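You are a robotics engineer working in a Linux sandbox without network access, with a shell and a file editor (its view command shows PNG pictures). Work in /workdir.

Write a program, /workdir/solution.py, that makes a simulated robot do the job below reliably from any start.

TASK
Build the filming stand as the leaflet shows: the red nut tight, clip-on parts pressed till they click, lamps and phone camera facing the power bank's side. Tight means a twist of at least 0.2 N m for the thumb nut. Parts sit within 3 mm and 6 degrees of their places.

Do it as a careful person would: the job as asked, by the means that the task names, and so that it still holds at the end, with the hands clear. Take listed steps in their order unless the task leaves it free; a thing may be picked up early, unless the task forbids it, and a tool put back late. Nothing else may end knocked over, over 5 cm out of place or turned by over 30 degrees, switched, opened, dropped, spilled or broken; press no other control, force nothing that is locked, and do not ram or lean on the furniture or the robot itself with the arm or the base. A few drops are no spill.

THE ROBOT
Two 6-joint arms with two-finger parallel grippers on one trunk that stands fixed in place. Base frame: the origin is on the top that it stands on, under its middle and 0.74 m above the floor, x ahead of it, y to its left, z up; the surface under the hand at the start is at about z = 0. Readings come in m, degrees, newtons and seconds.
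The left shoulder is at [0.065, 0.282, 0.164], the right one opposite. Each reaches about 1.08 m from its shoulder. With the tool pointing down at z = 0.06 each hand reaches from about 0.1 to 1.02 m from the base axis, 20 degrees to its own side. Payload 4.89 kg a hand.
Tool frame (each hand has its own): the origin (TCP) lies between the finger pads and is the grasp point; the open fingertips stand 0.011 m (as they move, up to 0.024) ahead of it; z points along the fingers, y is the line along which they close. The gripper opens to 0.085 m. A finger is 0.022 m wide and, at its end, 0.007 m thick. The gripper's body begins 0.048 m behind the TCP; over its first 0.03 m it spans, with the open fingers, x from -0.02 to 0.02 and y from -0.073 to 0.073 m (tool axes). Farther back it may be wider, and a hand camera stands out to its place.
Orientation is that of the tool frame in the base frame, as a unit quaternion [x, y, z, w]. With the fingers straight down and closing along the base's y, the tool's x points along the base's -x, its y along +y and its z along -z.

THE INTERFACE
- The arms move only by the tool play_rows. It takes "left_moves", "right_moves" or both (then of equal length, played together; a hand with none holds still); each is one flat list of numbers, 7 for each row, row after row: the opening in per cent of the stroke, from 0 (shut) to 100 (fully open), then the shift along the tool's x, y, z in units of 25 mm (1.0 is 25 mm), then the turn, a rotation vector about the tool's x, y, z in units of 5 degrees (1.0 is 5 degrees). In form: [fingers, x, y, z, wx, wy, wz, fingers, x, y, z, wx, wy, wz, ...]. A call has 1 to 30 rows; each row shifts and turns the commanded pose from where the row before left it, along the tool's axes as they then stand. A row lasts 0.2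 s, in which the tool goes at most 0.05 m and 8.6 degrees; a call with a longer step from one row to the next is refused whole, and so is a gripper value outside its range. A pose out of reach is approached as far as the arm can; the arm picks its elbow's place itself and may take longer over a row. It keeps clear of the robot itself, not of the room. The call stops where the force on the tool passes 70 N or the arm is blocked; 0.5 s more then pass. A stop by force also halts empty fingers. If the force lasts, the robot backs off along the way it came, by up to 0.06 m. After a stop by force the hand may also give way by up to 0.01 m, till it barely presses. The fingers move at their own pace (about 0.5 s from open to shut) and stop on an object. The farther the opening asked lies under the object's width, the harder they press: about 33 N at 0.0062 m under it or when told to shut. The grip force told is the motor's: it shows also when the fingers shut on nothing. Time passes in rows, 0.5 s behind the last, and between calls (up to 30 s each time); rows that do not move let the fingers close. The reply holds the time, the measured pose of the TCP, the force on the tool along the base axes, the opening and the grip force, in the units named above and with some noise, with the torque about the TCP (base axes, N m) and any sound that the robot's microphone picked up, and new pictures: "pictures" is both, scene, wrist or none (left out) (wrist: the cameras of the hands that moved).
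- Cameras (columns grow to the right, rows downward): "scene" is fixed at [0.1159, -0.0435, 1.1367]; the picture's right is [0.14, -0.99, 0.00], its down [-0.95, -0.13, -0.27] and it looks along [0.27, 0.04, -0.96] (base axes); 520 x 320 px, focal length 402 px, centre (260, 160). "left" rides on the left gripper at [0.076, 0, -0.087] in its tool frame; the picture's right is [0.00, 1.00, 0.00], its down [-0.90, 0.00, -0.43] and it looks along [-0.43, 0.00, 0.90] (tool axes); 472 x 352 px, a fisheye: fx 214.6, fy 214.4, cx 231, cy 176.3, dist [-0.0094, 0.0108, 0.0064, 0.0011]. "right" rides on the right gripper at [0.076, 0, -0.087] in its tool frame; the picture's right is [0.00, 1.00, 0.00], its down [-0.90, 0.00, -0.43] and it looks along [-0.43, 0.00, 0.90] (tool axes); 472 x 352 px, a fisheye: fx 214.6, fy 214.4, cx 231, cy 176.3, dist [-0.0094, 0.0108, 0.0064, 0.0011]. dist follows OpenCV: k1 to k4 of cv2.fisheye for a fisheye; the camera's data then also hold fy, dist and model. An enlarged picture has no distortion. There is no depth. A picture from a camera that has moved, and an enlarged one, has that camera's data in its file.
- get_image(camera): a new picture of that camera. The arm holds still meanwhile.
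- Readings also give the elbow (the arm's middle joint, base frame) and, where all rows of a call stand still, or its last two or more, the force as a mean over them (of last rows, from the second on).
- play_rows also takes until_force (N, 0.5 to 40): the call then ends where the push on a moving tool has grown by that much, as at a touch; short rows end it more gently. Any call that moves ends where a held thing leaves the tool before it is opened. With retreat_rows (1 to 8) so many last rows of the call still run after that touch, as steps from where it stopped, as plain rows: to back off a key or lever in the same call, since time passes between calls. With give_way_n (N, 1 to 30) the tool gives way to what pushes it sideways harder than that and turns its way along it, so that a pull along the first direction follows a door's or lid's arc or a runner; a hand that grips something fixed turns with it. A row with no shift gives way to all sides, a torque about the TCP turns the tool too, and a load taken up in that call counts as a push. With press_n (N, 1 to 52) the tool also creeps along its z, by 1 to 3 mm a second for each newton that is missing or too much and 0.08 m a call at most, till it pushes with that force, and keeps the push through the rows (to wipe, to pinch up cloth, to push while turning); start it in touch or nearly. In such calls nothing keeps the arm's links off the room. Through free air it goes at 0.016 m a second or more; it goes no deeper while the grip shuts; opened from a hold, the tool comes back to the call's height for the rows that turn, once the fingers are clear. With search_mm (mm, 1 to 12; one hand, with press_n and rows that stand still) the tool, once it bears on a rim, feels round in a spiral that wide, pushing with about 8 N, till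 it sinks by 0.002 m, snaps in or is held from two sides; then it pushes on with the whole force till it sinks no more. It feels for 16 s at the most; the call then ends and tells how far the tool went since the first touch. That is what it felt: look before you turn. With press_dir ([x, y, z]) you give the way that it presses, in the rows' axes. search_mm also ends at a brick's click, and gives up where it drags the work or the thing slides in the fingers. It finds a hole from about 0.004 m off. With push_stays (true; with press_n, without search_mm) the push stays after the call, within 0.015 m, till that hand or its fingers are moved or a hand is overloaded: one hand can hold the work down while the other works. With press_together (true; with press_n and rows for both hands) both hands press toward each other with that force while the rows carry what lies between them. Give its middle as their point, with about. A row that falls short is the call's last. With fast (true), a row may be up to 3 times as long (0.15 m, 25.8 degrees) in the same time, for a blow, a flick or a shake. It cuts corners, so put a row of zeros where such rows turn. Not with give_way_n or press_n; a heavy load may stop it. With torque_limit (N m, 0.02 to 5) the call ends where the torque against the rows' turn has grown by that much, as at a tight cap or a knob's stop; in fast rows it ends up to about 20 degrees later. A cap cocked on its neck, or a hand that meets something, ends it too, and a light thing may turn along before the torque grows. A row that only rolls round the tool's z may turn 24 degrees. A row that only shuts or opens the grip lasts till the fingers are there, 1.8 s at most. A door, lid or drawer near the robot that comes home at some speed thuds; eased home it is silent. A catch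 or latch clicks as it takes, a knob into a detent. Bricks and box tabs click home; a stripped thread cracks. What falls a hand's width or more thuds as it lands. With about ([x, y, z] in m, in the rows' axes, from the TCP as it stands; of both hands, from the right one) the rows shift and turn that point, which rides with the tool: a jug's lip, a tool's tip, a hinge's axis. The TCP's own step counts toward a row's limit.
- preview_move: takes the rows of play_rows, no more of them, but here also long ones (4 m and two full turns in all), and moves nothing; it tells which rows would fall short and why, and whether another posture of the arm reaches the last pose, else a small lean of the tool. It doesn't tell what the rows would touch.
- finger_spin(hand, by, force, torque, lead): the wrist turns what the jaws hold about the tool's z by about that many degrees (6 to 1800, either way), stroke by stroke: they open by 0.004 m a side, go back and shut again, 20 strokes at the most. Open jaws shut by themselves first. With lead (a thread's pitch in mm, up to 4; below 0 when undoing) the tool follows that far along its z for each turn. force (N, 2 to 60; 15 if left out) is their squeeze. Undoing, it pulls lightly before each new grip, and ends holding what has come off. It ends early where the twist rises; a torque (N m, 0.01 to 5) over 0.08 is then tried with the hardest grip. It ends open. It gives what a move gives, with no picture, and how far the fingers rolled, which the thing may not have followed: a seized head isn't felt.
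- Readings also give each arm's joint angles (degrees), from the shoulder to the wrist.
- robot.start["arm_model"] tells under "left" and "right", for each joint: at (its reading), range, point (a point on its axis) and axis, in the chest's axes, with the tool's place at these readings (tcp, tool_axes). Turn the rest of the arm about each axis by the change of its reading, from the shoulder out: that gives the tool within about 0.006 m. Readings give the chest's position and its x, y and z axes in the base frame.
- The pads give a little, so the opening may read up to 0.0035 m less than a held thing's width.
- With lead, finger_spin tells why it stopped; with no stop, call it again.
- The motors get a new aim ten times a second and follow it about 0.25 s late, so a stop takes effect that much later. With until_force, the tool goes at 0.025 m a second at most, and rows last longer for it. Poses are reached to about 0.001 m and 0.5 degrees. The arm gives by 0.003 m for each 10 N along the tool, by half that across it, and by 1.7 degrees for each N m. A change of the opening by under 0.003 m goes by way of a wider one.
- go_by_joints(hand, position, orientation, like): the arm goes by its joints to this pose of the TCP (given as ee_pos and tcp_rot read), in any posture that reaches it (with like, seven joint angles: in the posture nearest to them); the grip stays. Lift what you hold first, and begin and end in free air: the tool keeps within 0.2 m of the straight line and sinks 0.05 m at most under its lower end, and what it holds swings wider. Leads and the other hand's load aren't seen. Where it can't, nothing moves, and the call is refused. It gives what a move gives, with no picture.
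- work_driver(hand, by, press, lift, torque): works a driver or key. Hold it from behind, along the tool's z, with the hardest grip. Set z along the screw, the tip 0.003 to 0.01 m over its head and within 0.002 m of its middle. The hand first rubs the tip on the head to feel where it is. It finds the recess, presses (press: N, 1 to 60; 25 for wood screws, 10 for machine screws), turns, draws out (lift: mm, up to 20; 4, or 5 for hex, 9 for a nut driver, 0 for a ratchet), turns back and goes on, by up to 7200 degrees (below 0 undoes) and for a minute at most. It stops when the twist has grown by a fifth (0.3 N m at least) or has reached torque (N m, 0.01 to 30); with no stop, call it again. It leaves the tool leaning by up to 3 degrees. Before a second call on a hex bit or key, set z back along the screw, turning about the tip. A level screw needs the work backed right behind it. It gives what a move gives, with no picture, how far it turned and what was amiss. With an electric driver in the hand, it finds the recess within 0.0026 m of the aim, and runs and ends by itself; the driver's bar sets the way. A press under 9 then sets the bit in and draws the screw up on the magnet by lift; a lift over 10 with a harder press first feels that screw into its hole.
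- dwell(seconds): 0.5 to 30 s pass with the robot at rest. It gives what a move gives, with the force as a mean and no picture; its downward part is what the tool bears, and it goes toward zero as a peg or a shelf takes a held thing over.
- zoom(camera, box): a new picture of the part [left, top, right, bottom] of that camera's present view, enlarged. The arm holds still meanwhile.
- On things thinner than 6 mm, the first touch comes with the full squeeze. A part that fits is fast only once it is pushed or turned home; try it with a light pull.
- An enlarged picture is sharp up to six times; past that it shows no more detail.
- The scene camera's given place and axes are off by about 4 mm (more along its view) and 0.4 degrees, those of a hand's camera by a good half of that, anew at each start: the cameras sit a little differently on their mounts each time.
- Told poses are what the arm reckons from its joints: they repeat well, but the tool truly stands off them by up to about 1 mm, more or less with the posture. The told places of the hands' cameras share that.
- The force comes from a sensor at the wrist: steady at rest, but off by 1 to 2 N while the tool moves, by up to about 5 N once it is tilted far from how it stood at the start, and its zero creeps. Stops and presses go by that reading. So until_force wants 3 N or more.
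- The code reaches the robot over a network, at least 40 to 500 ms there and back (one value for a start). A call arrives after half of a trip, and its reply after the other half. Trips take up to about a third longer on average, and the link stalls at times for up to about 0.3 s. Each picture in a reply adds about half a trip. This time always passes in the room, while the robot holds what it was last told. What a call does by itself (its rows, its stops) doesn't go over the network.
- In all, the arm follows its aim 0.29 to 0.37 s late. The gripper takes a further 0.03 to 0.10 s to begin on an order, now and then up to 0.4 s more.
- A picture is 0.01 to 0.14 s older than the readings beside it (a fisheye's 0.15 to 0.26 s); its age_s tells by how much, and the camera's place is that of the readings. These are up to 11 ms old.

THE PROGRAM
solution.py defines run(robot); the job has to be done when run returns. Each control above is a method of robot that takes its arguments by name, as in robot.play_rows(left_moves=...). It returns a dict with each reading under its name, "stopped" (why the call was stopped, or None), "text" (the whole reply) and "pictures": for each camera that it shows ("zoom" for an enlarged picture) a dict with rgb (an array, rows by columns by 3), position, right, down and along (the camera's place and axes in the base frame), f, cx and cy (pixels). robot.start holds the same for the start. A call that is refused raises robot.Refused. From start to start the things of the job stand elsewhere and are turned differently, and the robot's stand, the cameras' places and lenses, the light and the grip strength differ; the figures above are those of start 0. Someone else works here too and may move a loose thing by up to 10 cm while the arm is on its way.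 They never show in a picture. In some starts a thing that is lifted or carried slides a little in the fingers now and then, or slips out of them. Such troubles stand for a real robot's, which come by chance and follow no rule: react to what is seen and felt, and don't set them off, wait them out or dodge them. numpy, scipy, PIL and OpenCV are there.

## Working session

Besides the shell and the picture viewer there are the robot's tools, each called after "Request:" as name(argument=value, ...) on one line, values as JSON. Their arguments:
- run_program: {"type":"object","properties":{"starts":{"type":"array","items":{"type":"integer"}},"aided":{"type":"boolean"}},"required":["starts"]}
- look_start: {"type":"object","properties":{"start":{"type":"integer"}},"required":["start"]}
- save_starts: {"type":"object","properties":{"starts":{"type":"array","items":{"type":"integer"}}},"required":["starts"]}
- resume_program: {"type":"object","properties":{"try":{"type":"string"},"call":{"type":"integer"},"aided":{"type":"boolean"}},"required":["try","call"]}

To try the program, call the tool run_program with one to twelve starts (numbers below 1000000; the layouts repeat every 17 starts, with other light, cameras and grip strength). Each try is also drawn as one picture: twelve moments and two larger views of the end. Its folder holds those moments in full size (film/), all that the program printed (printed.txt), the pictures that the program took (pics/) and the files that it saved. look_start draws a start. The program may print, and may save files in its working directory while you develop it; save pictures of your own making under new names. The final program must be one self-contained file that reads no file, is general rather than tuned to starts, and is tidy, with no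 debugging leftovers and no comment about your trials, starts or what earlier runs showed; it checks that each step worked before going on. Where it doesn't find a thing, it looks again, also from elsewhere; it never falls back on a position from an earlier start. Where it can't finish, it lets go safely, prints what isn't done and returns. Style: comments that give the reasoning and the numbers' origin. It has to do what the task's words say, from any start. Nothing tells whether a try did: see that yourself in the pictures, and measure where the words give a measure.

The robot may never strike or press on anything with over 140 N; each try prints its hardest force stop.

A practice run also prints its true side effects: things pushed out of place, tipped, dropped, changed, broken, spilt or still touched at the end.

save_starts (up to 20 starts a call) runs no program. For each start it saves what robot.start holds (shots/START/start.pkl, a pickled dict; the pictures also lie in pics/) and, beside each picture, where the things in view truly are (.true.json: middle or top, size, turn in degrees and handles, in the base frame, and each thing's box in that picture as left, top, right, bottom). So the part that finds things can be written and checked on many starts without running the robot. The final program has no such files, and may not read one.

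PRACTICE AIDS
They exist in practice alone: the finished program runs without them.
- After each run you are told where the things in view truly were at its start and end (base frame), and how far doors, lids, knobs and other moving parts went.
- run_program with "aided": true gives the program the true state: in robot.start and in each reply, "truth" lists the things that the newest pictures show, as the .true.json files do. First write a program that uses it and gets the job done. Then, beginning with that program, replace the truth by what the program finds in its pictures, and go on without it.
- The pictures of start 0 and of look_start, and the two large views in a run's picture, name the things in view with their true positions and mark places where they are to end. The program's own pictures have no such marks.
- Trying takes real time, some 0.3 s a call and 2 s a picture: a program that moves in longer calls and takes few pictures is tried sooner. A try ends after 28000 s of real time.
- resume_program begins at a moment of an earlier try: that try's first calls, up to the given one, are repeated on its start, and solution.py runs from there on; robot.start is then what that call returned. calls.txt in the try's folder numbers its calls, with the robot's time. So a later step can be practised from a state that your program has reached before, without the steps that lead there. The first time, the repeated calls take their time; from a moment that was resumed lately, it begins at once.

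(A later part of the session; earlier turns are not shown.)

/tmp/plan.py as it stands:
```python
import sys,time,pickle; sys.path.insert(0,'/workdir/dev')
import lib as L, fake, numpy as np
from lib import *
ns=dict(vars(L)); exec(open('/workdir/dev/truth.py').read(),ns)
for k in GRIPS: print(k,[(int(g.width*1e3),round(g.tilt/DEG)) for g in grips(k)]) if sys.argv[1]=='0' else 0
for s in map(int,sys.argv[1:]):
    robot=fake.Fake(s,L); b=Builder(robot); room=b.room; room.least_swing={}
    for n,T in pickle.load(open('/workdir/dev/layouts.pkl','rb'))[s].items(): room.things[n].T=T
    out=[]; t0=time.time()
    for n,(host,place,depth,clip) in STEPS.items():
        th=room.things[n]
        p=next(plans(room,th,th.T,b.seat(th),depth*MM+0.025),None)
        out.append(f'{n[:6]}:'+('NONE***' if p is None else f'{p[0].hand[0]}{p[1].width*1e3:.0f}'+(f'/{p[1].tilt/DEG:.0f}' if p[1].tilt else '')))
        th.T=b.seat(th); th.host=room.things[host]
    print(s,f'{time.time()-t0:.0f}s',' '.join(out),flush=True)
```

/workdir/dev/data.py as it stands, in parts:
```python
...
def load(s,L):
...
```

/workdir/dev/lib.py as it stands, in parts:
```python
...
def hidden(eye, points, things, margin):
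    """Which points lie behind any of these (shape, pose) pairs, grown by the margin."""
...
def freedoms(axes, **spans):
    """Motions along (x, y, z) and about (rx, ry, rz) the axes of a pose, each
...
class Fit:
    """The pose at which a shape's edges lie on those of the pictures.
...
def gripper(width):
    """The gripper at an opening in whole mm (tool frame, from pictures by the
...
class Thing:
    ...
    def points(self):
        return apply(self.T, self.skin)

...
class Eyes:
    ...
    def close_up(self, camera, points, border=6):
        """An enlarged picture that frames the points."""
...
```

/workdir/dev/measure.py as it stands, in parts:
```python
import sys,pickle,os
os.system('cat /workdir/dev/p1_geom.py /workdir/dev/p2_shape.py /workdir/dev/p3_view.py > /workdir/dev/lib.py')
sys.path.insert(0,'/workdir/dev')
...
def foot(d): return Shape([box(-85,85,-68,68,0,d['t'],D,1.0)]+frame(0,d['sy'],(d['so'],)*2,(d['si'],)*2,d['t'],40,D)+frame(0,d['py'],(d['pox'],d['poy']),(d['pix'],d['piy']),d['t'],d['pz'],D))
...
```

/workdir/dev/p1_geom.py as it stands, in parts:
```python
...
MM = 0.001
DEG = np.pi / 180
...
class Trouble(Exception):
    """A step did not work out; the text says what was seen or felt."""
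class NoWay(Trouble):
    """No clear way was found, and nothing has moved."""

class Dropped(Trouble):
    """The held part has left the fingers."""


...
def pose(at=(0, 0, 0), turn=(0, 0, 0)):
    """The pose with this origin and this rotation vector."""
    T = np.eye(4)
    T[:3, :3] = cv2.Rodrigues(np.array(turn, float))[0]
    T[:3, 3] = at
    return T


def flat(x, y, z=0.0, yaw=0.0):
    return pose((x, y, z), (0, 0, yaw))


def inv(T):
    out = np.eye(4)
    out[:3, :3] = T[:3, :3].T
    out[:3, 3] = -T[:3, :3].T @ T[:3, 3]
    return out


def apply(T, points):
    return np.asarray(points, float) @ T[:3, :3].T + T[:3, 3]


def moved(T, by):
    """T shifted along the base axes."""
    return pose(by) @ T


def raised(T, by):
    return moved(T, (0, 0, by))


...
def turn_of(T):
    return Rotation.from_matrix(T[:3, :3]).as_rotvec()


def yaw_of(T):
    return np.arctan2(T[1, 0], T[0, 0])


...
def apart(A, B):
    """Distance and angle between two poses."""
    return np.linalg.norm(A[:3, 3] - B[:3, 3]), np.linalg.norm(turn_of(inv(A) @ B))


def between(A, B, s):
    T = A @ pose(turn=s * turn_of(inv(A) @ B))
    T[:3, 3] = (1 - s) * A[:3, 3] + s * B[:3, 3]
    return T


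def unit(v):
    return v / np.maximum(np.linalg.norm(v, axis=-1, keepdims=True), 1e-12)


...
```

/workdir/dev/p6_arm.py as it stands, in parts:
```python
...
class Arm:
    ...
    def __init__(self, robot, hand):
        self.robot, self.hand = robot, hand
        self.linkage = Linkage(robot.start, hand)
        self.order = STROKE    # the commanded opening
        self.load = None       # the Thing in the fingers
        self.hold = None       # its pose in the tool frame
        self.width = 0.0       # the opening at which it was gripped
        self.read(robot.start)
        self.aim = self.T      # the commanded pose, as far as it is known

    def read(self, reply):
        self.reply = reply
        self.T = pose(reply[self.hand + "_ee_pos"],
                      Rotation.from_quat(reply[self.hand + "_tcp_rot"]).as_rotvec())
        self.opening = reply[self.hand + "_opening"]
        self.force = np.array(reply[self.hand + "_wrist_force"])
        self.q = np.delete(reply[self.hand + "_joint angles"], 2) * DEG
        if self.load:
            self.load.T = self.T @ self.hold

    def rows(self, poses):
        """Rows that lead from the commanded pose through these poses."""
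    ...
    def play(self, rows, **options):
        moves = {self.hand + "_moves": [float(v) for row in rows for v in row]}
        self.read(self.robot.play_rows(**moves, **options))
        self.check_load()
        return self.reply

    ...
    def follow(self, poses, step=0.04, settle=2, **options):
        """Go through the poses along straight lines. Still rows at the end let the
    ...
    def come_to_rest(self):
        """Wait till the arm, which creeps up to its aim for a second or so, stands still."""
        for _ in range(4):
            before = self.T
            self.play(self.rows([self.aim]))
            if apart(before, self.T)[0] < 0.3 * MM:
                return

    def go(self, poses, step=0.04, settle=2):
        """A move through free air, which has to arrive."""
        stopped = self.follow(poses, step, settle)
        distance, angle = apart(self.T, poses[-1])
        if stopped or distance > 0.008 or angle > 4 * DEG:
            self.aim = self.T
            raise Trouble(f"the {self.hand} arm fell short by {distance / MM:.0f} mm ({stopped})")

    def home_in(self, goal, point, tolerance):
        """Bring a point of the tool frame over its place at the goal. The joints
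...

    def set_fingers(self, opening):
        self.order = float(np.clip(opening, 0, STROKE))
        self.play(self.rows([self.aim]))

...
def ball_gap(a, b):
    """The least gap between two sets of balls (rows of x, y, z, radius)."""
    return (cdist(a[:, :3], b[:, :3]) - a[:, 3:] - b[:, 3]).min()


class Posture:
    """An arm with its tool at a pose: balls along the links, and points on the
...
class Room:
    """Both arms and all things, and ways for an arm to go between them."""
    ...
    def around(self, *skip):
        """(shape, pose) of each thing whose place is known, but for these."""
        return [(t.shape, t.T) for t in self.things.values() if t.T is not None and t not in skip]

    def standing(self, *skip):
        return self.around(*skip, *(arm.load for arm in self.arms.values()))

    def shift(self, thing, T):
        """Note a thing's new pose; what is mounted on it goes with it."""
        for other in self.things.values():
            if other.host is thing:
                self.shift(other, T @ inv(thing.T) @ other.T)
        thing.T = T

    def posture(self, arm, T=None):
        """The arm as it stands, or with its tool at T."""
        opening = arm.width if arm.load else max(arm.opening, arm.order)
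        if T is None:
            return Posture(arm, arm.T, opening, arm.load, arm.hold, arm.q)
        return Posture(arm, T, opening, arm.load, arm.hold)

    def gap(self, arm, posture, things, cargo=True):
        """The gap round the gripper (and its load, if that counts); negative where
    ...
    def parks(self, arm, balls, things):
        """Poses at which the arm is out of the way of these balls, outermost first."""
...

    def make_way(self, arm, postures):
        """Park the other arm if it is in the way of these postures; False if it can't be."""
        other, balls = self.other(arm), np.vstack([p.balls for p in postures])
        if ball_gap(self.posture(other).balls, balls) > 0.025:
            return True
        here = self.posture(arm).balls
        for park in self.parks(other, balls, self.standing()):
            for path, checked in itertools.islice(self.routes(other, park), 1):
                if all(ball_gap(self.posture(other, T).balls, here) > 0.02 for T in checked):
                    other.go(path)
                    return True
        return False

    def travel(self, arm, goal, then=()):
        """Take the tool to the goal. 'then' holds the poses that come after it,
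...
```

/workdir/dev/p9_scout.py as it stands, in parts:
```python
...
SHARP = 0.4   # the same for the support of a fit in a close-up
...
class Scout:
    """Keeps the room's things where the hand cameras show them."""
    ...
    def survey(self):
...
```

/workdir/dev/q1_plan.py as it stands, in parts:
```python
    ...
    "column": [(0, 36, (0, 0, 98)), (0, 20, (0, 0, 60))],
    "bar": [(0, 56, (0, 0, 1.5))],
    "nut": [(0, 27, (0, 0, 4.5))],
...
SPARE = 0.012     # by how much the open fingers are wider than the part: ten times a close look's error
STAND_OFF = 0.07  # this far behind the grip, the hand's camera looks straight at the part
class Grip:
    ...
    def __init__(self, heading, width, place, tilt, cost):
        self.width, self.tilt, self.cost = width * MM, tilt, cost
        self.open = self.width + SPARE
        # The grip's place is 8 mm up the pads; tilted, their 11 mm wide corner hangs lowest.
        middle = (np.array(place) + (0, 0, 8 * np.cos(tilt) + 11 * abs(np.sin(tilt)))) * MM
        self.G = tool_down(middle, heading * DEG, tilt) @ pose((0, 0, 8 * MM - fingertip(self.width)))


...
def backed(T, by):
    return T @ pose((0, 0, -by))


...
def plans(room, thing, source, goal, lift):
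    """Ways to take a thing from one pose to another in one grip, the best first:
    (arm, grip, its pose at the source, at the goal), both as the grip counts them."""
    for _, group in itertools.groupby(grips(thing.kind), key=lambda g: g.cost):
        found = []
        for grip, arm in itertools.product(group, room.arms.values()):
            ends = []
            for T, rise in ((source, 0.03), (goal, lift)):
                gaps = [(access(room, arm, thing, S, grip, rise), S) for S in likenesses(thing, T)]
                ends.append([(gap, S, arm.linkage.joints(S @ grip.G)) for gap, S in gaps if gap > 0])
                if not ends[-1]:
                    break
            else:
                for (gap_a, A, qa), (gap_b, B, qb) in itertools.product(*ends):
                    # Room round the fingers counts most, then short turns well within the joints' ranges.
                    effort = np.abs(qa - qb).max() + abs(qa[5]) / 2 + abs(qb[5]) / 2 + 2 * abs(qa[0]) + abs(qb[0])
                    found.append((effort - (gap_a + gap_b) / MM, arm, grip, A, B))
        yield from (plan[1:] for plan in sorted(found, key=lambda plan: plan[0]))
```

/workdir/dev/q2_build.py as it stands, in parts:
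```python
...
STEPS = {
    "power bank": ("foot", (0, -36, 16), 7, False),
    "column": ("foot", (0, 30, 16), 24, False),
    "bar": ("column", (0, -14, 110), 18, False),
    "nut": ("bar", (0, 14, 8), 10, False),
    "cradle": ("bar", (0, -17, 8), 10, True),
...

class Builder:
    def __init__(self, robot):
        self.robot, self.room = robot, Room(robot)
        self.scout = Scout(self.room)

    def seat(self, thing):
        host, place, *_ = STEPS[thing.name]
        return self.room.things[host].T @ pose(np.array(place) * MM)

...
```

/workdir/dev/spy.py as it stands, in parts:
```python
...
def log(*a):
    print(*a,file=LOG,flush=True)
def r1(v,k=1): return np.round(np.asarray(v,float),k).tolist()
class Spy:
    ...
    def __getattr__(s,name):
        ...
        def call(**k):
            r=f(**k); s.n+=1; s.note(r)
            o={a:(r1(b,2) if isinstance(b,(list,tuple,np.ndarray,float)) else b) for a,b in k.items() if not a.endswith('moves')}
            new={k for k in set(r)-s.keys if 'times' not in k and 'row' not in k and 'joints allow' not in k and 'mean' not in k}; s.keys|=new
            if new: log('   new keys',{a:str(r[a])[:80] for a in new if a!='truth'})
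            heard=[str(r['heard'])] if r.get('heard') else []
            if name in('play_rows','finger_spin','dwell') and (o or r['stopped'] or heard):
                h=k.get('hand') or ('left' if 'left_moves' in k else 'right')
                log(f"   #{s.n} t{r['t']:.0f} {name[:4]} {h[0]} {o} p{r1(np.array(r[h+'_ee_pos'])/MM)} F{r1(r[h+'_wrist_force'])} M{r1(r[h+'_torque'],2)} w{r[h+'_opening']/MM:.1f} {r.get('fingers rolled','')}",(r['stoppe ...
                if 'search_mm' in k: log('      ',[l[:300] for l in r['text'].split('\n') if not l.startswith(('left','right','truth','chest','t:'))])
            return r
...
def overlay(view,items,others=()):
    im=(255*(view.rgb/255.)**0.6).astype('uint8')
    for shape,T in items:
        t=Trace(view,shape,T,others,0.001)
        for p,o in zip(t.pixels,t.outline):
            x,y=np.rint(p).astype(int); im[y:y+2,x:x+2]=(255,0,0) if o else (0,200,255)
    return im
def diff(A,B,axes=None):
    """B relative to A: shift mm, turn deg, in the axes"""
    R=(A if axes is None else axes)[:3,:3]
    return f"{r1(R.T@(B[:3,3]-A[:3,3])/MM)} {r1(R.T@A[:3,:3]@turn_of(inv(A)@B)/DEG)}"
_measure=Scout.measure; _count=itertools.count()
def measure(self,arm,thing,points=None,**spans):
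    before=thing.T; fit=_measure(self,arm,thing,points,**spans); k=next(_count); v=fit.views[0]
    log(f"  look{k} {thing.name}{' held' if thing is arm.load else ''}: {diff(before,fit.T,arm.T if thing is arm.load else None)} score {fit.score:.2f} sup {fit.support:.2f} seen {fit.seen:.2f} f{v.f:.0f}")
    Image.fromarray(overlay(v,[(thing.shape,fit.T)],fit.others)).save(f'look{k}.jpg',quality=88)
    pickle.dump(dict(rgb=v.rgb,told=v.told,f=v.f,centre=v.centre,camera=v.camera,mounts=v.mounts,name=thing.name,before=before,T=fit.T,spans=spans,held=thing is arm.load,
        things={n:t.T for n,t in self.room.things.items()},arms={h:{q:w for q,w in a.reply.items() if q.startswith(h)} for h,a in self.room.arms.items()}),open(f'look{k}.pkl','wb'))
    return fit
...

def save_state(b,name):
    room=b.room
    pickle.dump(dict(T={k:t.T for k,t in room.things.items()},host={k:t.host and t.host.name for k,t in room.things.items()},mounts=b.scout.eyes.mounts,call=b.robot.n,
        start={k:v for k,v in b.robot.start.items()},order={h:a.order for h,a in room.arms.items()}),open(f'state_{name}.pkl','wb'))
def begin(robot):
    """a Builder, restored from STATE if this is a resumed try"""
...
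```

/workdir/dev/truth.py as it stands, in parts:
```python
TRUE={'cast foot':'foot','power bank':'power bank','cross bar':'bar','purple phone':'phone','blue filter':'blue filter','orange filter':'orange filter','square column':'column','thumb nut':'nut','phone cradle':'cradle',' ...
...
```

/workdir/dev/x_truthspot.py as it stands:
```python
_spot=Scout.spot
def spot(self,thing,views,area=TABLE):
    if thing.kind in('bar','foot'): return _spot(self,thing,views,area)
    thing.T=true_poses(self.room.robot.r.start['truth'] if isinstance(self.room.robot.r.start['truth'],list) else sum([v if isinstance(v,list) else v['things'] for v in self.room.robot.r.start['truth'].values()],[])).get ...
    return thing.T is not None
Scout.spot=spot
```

```bash
cd /workdir/dev
python3 - <<'E'
s=open('p6_arm.py').read()
s=s.replace('''        self.read(robot.start)
        self.aim''','''        self.sounds = []       # all that was heard during this arm's moves
        self.read(robot.start)
        self.aim''')
s=s.replace('''        if self.load:
            self.load.T = self.T @ self.hold
''','''        self.twist = np.array(reply[self.hand + "_torque"]) @ -self.T[:3, 2]  # against a turn about the fingers
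        self.sounds += str(reply.get("heard", "")).replace(",", " ").split()
        if self.load:
            self.load.T = self.T @ self.hold
''')
s=s.replace('''    def set_fingers(self''','''    def push(self, depth, force):
        """Sink by up to this depth, till the force grows by so much; the push then
        eases off. At 5 mm a second, the arm's lag adds no more than 5 N to it."""
        return self.follow([raised(self.aim, -depth)], step=MM, until_force=force)

    def roll(self, angle, step, lead=0.0, **options):
        """Turn about the fingers in steps of this size, advancing by the lead for each turn."""
        angles = np.linspace(0, angle, int(np.ceil(abs(angle) / step)) + 1)[1:]
        poses = [self.aim @ flat(0, 0, lead * a / (2 * np.pi), a) for a in angles]
        stopped = self.play(self.rows(poses + poses[-1:] * 2), **options)["stopped"]
        self.aim = self.T if stopped else poses[-1]
        return stopped

    def set_fingers(self''')
s=s.replace('''    def make_way(self''','''    def has_room(self, arm, postures):
        """Whether the other arm could stand clear of these postures."""
        other, balls = self.other(arm), np.vstack([p.balls for p in postures])
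        return ball_gap(self.posture(other).balls, balls) > 0.025 or any(True for _ in self.parks(other, balls, self.standing()))

    def make_way(self''')
open('p6_arm.py','w').write(s)

s=open('q1_plan.py').read()
s=s.replace('''        yield from (plan[1:] for plan in sorted(found, key=lambda plan: plan[0]))
''','''        for _, arm, grip, A, B in sorted(found, key=lambda plan: plan[0])[:12]:
            if all(room.has_room(arm, [Posture(arm, backed(S @ grip.G, d), grip.open) for d in (0, STAND_OFF)])
                   for S in (A, B)):
                yield arm, grip, A, B
''')
s=s.replace("for grip, arm in itertools.product(group, room.arms.values()):","for grip, arm in itertools.product(group, room.arms.values()):")
s=s.replace('''    "bar": [(0, 56, (0, 0, 1.5))],''','''    "bar": [(0, 56, (0, 0, 1.5)), (0, 56, (0, 0, 3)), (0, 56, (0, 0, 4.5))],''')
s=s.replace('''        self.open = self.width + SPARE
''','''        self.open = self.width + (SPARE / 2 if width > 55 else SPARE)
''')
open('q1_plan.py','w').write(s)

s=open('p9_scout.py').read()
a=s.index('    def measure(')
s=s[:a]+'''    def look(self, arm, points):
        return self.eyes.close_up(arm.hand, points)

    def fit(self, thing, view, axes=None, searched=3, **spans):
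        """Fit a thing to a picture, within these spans of its noted pose: along and
        about the given axes, or else the level ones that lie along the thing."""
        axes = pose(thing.centre, (0, 0, yaw_of(thing.T)) if axes is None else turn_of(axes))
        if thing.shape.round.all() and abs(axes[:3, 2] @ thing.T[:3, 2]) > 0.9:
            searched -= "rz" in list(spans)[:searched]
            spans.pop("rz", None)
        return Fit(thing.shape, thing.T, [view], freedoms(axes, **spans), self.room.around(thing), searched)

    def confirm(self, arm, thing, points=None):
        """Set a standing thing's pose right by a close look; False if it isn't there."""
        spans = dict(x=0.006, y=0.006, rz=min(0.006 / thing.shape.reach, 12 * DEG), z=0.0005)
        if thing.kind == "bar":  # it may lie askew on its rest, and has some play on the column
            spans.update(rz=4 * DEG, z=0.002, rx=3 * DEG, ry=1 * DEG)
        fit = self.fit(thing, self.look(arm, thing.points if points is None else points), **spans)
        if fit.support >= SHARP:
            self.room.shift(thing, fit.T)
        return fit.support >= SHARP

    def look_in_hand(self, arm):
        """Note how the held part sits if it has slid; True if so.

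        One picture tells distance badly (1 to 2 mm), so the hold that follows from
        the grip stays unless another one fits the picture clearly better."""
        thing, view = arm.load, self.look(arm, arm.load.points)
        kept = self.fit(thing, view, arm.T, x=0.4 * MM, y=0.4 * MM, z=0.2 * MM, ry=0.2 * DEG)
        free = self.fit(thing, view, arm.T, 4, x=0.008, z=0.008, ry=12 * DEG, y=0.6 * MM, rx=0.5 * DEG, rz=0.5 * DEG)
        best = free if free.score > kept.score + 0.12 else kept
        if best.support < SHARP:
            raise Trouble(f"the {thing.name} is not seen in the fingers as it was gripped")
        arm.hold, thing.T = inv(arm.T) @ best.T, best.T
        return best is free


'''
open('p9_scout.py','w').write(s)

s=open('q2_build.py').read()
a=s.index('class Builder:')
s=s[:a]+'''PITCH = 0.0013   # the stud's thread is M8; seven turns take the nut down by 9 mm
TIGHT = 0.25     # N m: a quarter more than asked, and just under what the pads can hold


class Builder:
    def __init__(self, robot):
        self.robot, self.room = robot, Room(robot)
        self.scout = Scout(self.room)

    def seat(self, thing):
        host, place, *_ = STEPS[thing.name]
        return self.room.things[host].T @ pose(np.array(place) * MM)

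    def heard(self, sound):
        return sum(arm.sounds.count(sound) for arm in self.room.arms.values())

    def pick(self, arm, thing, grip):
        """Look at the thing from close by, grip it and lift it off its place."""
        arm.set_fingers(grip.open)
        self.room.travel(arm, backed(thing.T @ grip.G, STAND_OFF), then=[thing.T @ grip.G])
        if not self.scout.confirm(arm, thing):
            raise Lost(f"the {thing.name} is no longer where it was")
        at = thing.T @ grip.G
        arm.home_in(backed(at, 0.04), (0, 0, 0), 0.6 * MM)
        if arm.follow([arm.aim @ inv(arm.T) @ at], until_force=5) and apart(arm.T, at)[0] > 1.5 * MM:
            arm.go([backed(arm.T, STAND_OFF)])
            raise Lost(f"the fingers met something on the way to the {thing.name}")
        arm.set_fingers(0)
        arm.come_to_rest()
        if abs(arm.opening - grip.width) > min(0.002, grip.width / 2):
            width = arm.opening
            self.let_go(arm, grip)
            raise Lost(f"the fingers closed to {width / MM:.0f} mm at the {thing.name}")
        # The pads have centred the part and squared it up.
        off = apply(inv(arm.T), at[:3, 3]) * (1, 0, 1)
        arm.load, arm.hold, arm.width = thing, pose(off) @ inv(grip.G), arm.opening
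        arm.go([raised(arm.aim, 0.03)], step=0.005)

    def let_go(self, arm, grip):
        arm.load = None
        arm.set_fingers(grip.open)
        arm.go([backed(arm.aim, STAND_OFF)], step=0.015)

    def vantages(self, arm, thing, over):
        """Poses beside the one over the seat from which the camera sees the seat past
        the held part, and from which the hand can slide across."""
        room, things = self.room, self.room.standing()
        host, _, depth, _ = STEPS[thing.name]
        seat = apply(self.seat(thing), [(0, 0, depth * MM * k) for k in (0.5, 1)])
        across = unit(over[:3, 1] * (1, 1, 0))
        away = unit(np.cross(across, (0, 0, 1)))
        for back, side in ((25, 0), (0, 40), (0, -40), (45, 0), (25, 55), (25, -55), (0, 20), (0, -20), (0, 0)):
            T = moved(over, (back * away + side * across) * MM)
            in_view = [(thing.shape, T @ arm.hold), (gripper(round(arm.width / MM))[0], T)] + room.standing(room.things[host])
            eye = apply(T, self.scout.eyes.in_tool[arm.hand][:3, 3])
            if (abs(side) + back < 25 or not hidden(eye, seat, in_view, 0.002).any()) and all(
                    room.gap(arm, room.posture(arm, between(T, over, s)), things) > 0.003 for s in (0, 0.5)):
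                yield T

    def offer(self, arm, thing, turn):
        """Bring the held part just over its seat, by a close look at both.
        Returns the tool's pose at which the part is home."""
        room = self.room
        host, depth = room.things[STEPS[thing.name][0]], STEPS[thing.name][2] * MM

        def home():
            return self.seat(thing) @ turn @ inv(arm.hold)

        for T in itertools.islice(self.vantages(arm, thing, raised(home(), depth + 0.025)), 3):
            try:
                room.travel(arm, T, then=[raised(home(), depth), home()])
                break
            except NoWay:
                continue
        else:
            raise NoWay(f"there is no clear way to the place of the {thing.name}")
        self.scout.look_in_hand(arm)
        near = host.points[np.linalg.norm(host.points - self.seat(thing)[:3, 3], axis=1) < 0.08]
        if not self.scout.confirm(arm, host, near):
            raise Trouble(f"the {host.name} is not where it was")
        arm.go([raised(home(), depth + 0.025)], step=0.01, settle=1)
        arm.home_in(raised(home(), depth + 0.004), arm.hold[:3, 3], 0.3 * MM)
        return home()

    def insert(self, arm, thing, home):
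        """Lower the part into its seat, and press it till it clicks if it clips on."""
        _, _, depth, clips = STEPS[thing.name]
        snaps = self.heard("snap")
        for force in (3.5, 6, 9, 13):
            arm.push(arm.T[2, 3] - home[2, 3] + 0.007, force)
            short = (arm.T[2, 3] - home[2, 3]) / MM
            if short < 2 and (self.heard("snap") > snaps or not clips):
                return
            if thing.kind == "nut" and short < depth - 1:
                return
            if force > 5 and short > depth - 2:
                break
        raise Trouble(f"the {thing.name} stopped {short:.0f} mm short of its seat, with no click")

    def screw_down(self, arm, nut, home):
        """Run the nut down in strokes of the wrist and tighten it."""
        arm.load = None
        # Opened by more than 2.5 mm a side, the fingers' corners would catch the cradle's rail.
        opening = 0.032

        def leeway():
            return np.array(arm.reply[arm.hand + " joints allow a turn about the tool's z of"]) * DEG

        for _ in range(14):
            if arm.roll(leeway().max() - 10 * DEG, 14 * DEG, PITCH, torque_limit=0.08):
                break
            if arm.force[2] > 10:
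                raise Trouble("the nut does not take the thread")
            arm.set_fingers(opening)
            arm.roll(leeway().min() + 10 * DEG, 23 * DEG)
            arm.set_fingers(0)
        if arm.T[2, 3] - home[2, 3] > 0.003:
            raise Trouble("the nut has jammed on the thread")
        if leeway().max() < 70 * DEG:
            arm.set_fingers(opening)
            arm.roll(-80 * DEG, 23 * DEG)
            arm.set_fingers(0)
        twist = 0
        for _ in range(30):
            arm.roll(2 * DEG, 2 * DEG)
            twist = max(twist, arm.twist)
            if twist > TIGHT:
                break
        if twist < 0.21:
            raise Trouble(f"the nut took a twist of {twist:.2f} N m only")
        # The twist turns the column by its play of 2 degrees and out of its catch in the foot.
        arm.roll(-2.5 * DEG, 2.5 * DEG)
        arm.push(0.006, 7)
        arm.set_fingers(opening)

    def mount(self, thing):
        room = self.room
        host, _, depth, _ = STEPS[thing.name]
        for arm, grip, A, B in plans(room, thing, thing.T, self.seat(thing), depth * MM + 0.025):
            turn, thing.T = inv(self.seat(thing)) @ B, A
            try:
                self.pick(arm, thing, grip)
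                break
            except NoWay:
                continue
        else:
            raise NoWay(f"no hand can take the {thing.name} to its place")
        home = self.offer(arm, thing, turn)
        self.insert(arm, thing, home)
        if thing.kind == "nut":
            self.screw_down(arm, thing, home)
        self.let_go(arm, grip)
        thing.T, thing.host = self.seat(thing), room.things[host]


'''
s=s.replace('"column": ("foot", (0, 30, 16), 24, False)','"column": ("foot", (0, 30, 16), 24, True)')
open('q2_build.py','w').write(s)
s=open('p1_geom.py').read()
s=s.replace('''class Dropped(Trouble):''','''class Lost(Trouble):
    """A thing is not where it was noted."""


class Dropped(Lost):''')
open('p1_geom.py','w').write(s)

s=open('spy.py').read()
a=s.index('_measure=Scout.measure'); b=s.index('def save_state')
s=s[:a]+'''_fit=Scout.fit; _count=itertools.count()
def fit(self,thing,v,axes=None,searched=3,**spans):
    before=thing.T; fit=_fit(self,thing,v,axes,searched,**spans); k=next(_count)
    log(f"  look{k} {thing.name}{' held' if axes is not None else ''}: {diff(before,fit.T,axes)} score {fit.score:.2f} sup {fit.support:.2f} seen {fit.seen:.2f} f{v.f:.0f}")
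    Image.fromarray(overlay(v,[(thing.shape,fit.T)],fit.others)).save(f'look{k}.jpg',quality=88)
    pickle.dump(dict(rgb=v.rgb,told=v.told,f=v.f,centre=v.centre,camera=v.camera,mounts=v.mounts,name=thing.name,before=before,T=fit.T,spans=spans,axes=axes,
        things={n:t.T for n,t in self.room.things.items()},arms={h:{q:w for q,w in a.reply.items() if q.startswith(h)} for h,a in self.room.arms.items()}),open(f'look{k}.pkl','wb'))
    return fit
Scout.fit=fit
def traced(cls,name,after=None):
    f=getattr(cls,name)
    def g(self,*a,**k):
        r=f(self,*a,**k)
        if after: after(self,r,*a,**k)
        return r
    setattr(cls,name,g)
traced(Builder,'pick',lambda b,r,arm,th,grip: log(f'  picked {arm.hand} tilt {grip.tilt/DEG:.0f} w{arm.width/MM:.1f} F{r1(arm.force)}'))
_insert=Builder.insert
def insert(self,arm,thing,home):
    try: return _insert(self,arm,thing,home)
    finally: log(f'  inserted: off {diff(home,arm.T,np.eye(4))}')
Builder.insert=insert
'''+s[b:]
s=s.replace("if name in('play_rows','finger_spin','dwell') and (o or r['stopped'] or heard):","if name in('play_rows','finger_spin','dwell') and (r['stopped'] or heard or 'search_mm' in k):")
open('spy.py','w').write(s)
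E
cat > x_basic.py <<'E'
def run(robot):
    robot,b,resumed=begin(robot); room=b.room; t0=time.time()
    try:
        if not resumed: b.scout.survey()
        for n in STEPS:
            th=room.things[n]
            if th.host: continue
            log('==',n,'call',robot.n,f'{time.time()-t0:.0f}s'); save_state(b,n.replace(' ',''))
            try: b.mount(th)
            except Trouble as e:
                log('TROUBLE',e); save_state(b,'trouble')
                Image.fromarray(robot.get_image(camera='scene')['pictures']['scene']['rgb']).save('trouble.png')
                log([t for t in robot.last_truth if TRUE.get(t['name'])==th.kind]); return
            arm=min(room.arms.values(),key=lambda a:np.linalg.norm(a.T[:3,3]-th.centre))
            b.scout.fit(th,b.scout.look(arm,th.points),x=0.003,y=0.003,z=0.006,rz=5*DEG,rx=3*DEG,ry=3*DEG)
        log('DONE',robot.n,f'{time.time()-t0:.0f}s')
    except Exception: log(traceback.format_exc())
E
./build.sh dev/truth.py dev/spy.py dev/x_truthspot.py dev/x_basic.py;  /tmp/run2.sh /tmp/plan.py "1 2 3 4 5 6 7 8" "9 10 11 12 13 14 15 16"
```

```text
1 3s power :r44 column:l36 bar:r56 nut:r27 cradle:l20 microp:r16 left l:r54 right :r54 windsh:r32/15 blue f:l3 orange:l3 phone:l8
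2 2s power :r44/15 column:l36 bar:r56 nut:r27 cradle:r20 microp:l16/15 left l:r54 right :r54 windsh:l32 blue f:l3 orange:l3 phone:l8
3 2s power :r44 column:l36 bar:r56 nut:l27 cradle:l20/-15 microp:r16 left l:l54 right :r54 windsh:r32/-15 blue f:l3 orange:l3 phone:l8
4 3s power :l44 column:l36 bar:l56 nut:l27 cradle:l20/-45 microp:r16 left l:l54 right :r54 windsh:r32 blue f:l3 orange:l3 phone:l8
5 3s power :l44 column:l36 bar:r56 nut:r27/-45 cradle:l20 microp:r16 left l:r54 right :l54 windsh:r32 blue f:l3 orange:l3 phone:l8
6 2s power :r44 column:l36 bar:r56 nut:r27 cradle:l20 microp:r16 left l:l54/15 right :r54 windsh:r32 blue f:l3 orange:l3 phone:l8
7 3s power :l44 column:l36 bar:r56 nut:r27 cradle:r20 microp:r16/-15 left l:r54 right :r54 windsh:r32/15 blue f:l3 orange:l3 phone:l8
8 2s power :l44 column:l36 bar:r56 nut:r27 cradle:r20 microp:r16 left l:r54 right :r54 windsh:r32 blue f:l3 orange:l3 phone:l8
9 3s power :l44 column:l36 bar:r56 nut:r27 cradle:r20/30 microp:r16 left l:r54 right :r54 windsh:r32 blue f:l3 orange:l3 phone:l8
10 2s power :l44/-15 column:l36 bar:l56 nut:r27 cradle:r20 microp:l16/15 left l:r54 right :r54 windsh:r32 blue f:l3 orange:l3 phone:l8
11 2s power :r44/-15 column:l36 bar:r56 nut:r27 cradle:l20 microp:l16 left l:r54 right :l54 windsh:r32 blue f:l3 orange:l3 phone:l8
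12 2s power :r44 column:r36 bar:l56 nut:r27/15 cradle:l20/-30 microp:r16 left l:r54 right :r54 windsh:r32 blue f:l3 orange:l3 phone:l8
13 2s power :l44 column:l36 bar:r56 nut:l27 cradle:r20 microp:r16 left l:r54 right :r54 windsh:r32 blue f:r3 orange:r3 phone:l8
14 2s power :l44 column:l36 bar:l56 nut:l27 cradle:l20 microp:r16 left l:r54 right :r54 windsh:l32 blue f:l3 orange:l3 phone:l8
15 2s power :l44 column:r36 bar:r56 nut:r27 cradle:r20/15 microp:r16 left l:r54 right :r54 windsh:r32 blue f:l3 orange:l3 phone:l8
16 3s power :l44 column:r36/15 bar:r56 nut:r27 cradle:r20 microp:r16 left l:r54 right :r54/30 windsh:l32/15 blue f:l3 orange:l3 phone:l8
```

```bash
cd /workdir; ls; ls dev; wc -l dev/*.py
```

```text
dev
pics
runs
shots
solution.py
start0
build.sh
data.py
dbg.py
explib.py
fake.py
grid.py
layouts.pkl
lib.py
lv.py
measure.py
p1_geom.py
p2_shape.py
p3_view.py
p4_kin.py
p5_parts.py
p6_arm.py
p7_eyes.py
p8_find.py
p9_scout.py
q1_plan.py
q2_build.py
rect.py
spy.py
state.py
truth.py
x_basic.py
x_col.py
x_mech.py
x_pop.py
x_survey.py
x_truthspot.py
    17 dev/data.py
    11 dev/dbg.py
    42 dev/explib.py
    30 dev/fake.py
    15 dev/grid.py
  1650 dev/lib.py
    16 dev/lv.py
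    94 dev/measure.py
   106 dev/p1_geom.py
   159 dev/p2_shape.py
   282 dev/p3_view.py
    77 dev/p4_kin.py
   110 dev/p5_parts.py
   328 dev/p6_arm.py
    79 dev/p7_eyes.py
   121 dev/p8_find.py
   114 dev/p9_scout.py
    96 dev/q1_plan.py
   178 dev/q2_build.py
    19 dev/rect.py
    79 dev/spy.py
     6 dev/state.py
    17 dev/truth.py
    17 dev/x_basic.py
    11 dev/x_col.py
    46 dev/x_mech.py
    14 dev/x_pop.py
    39 dev/x_survey.py
     6 dev/x_truthspot.py
  3779 total
```

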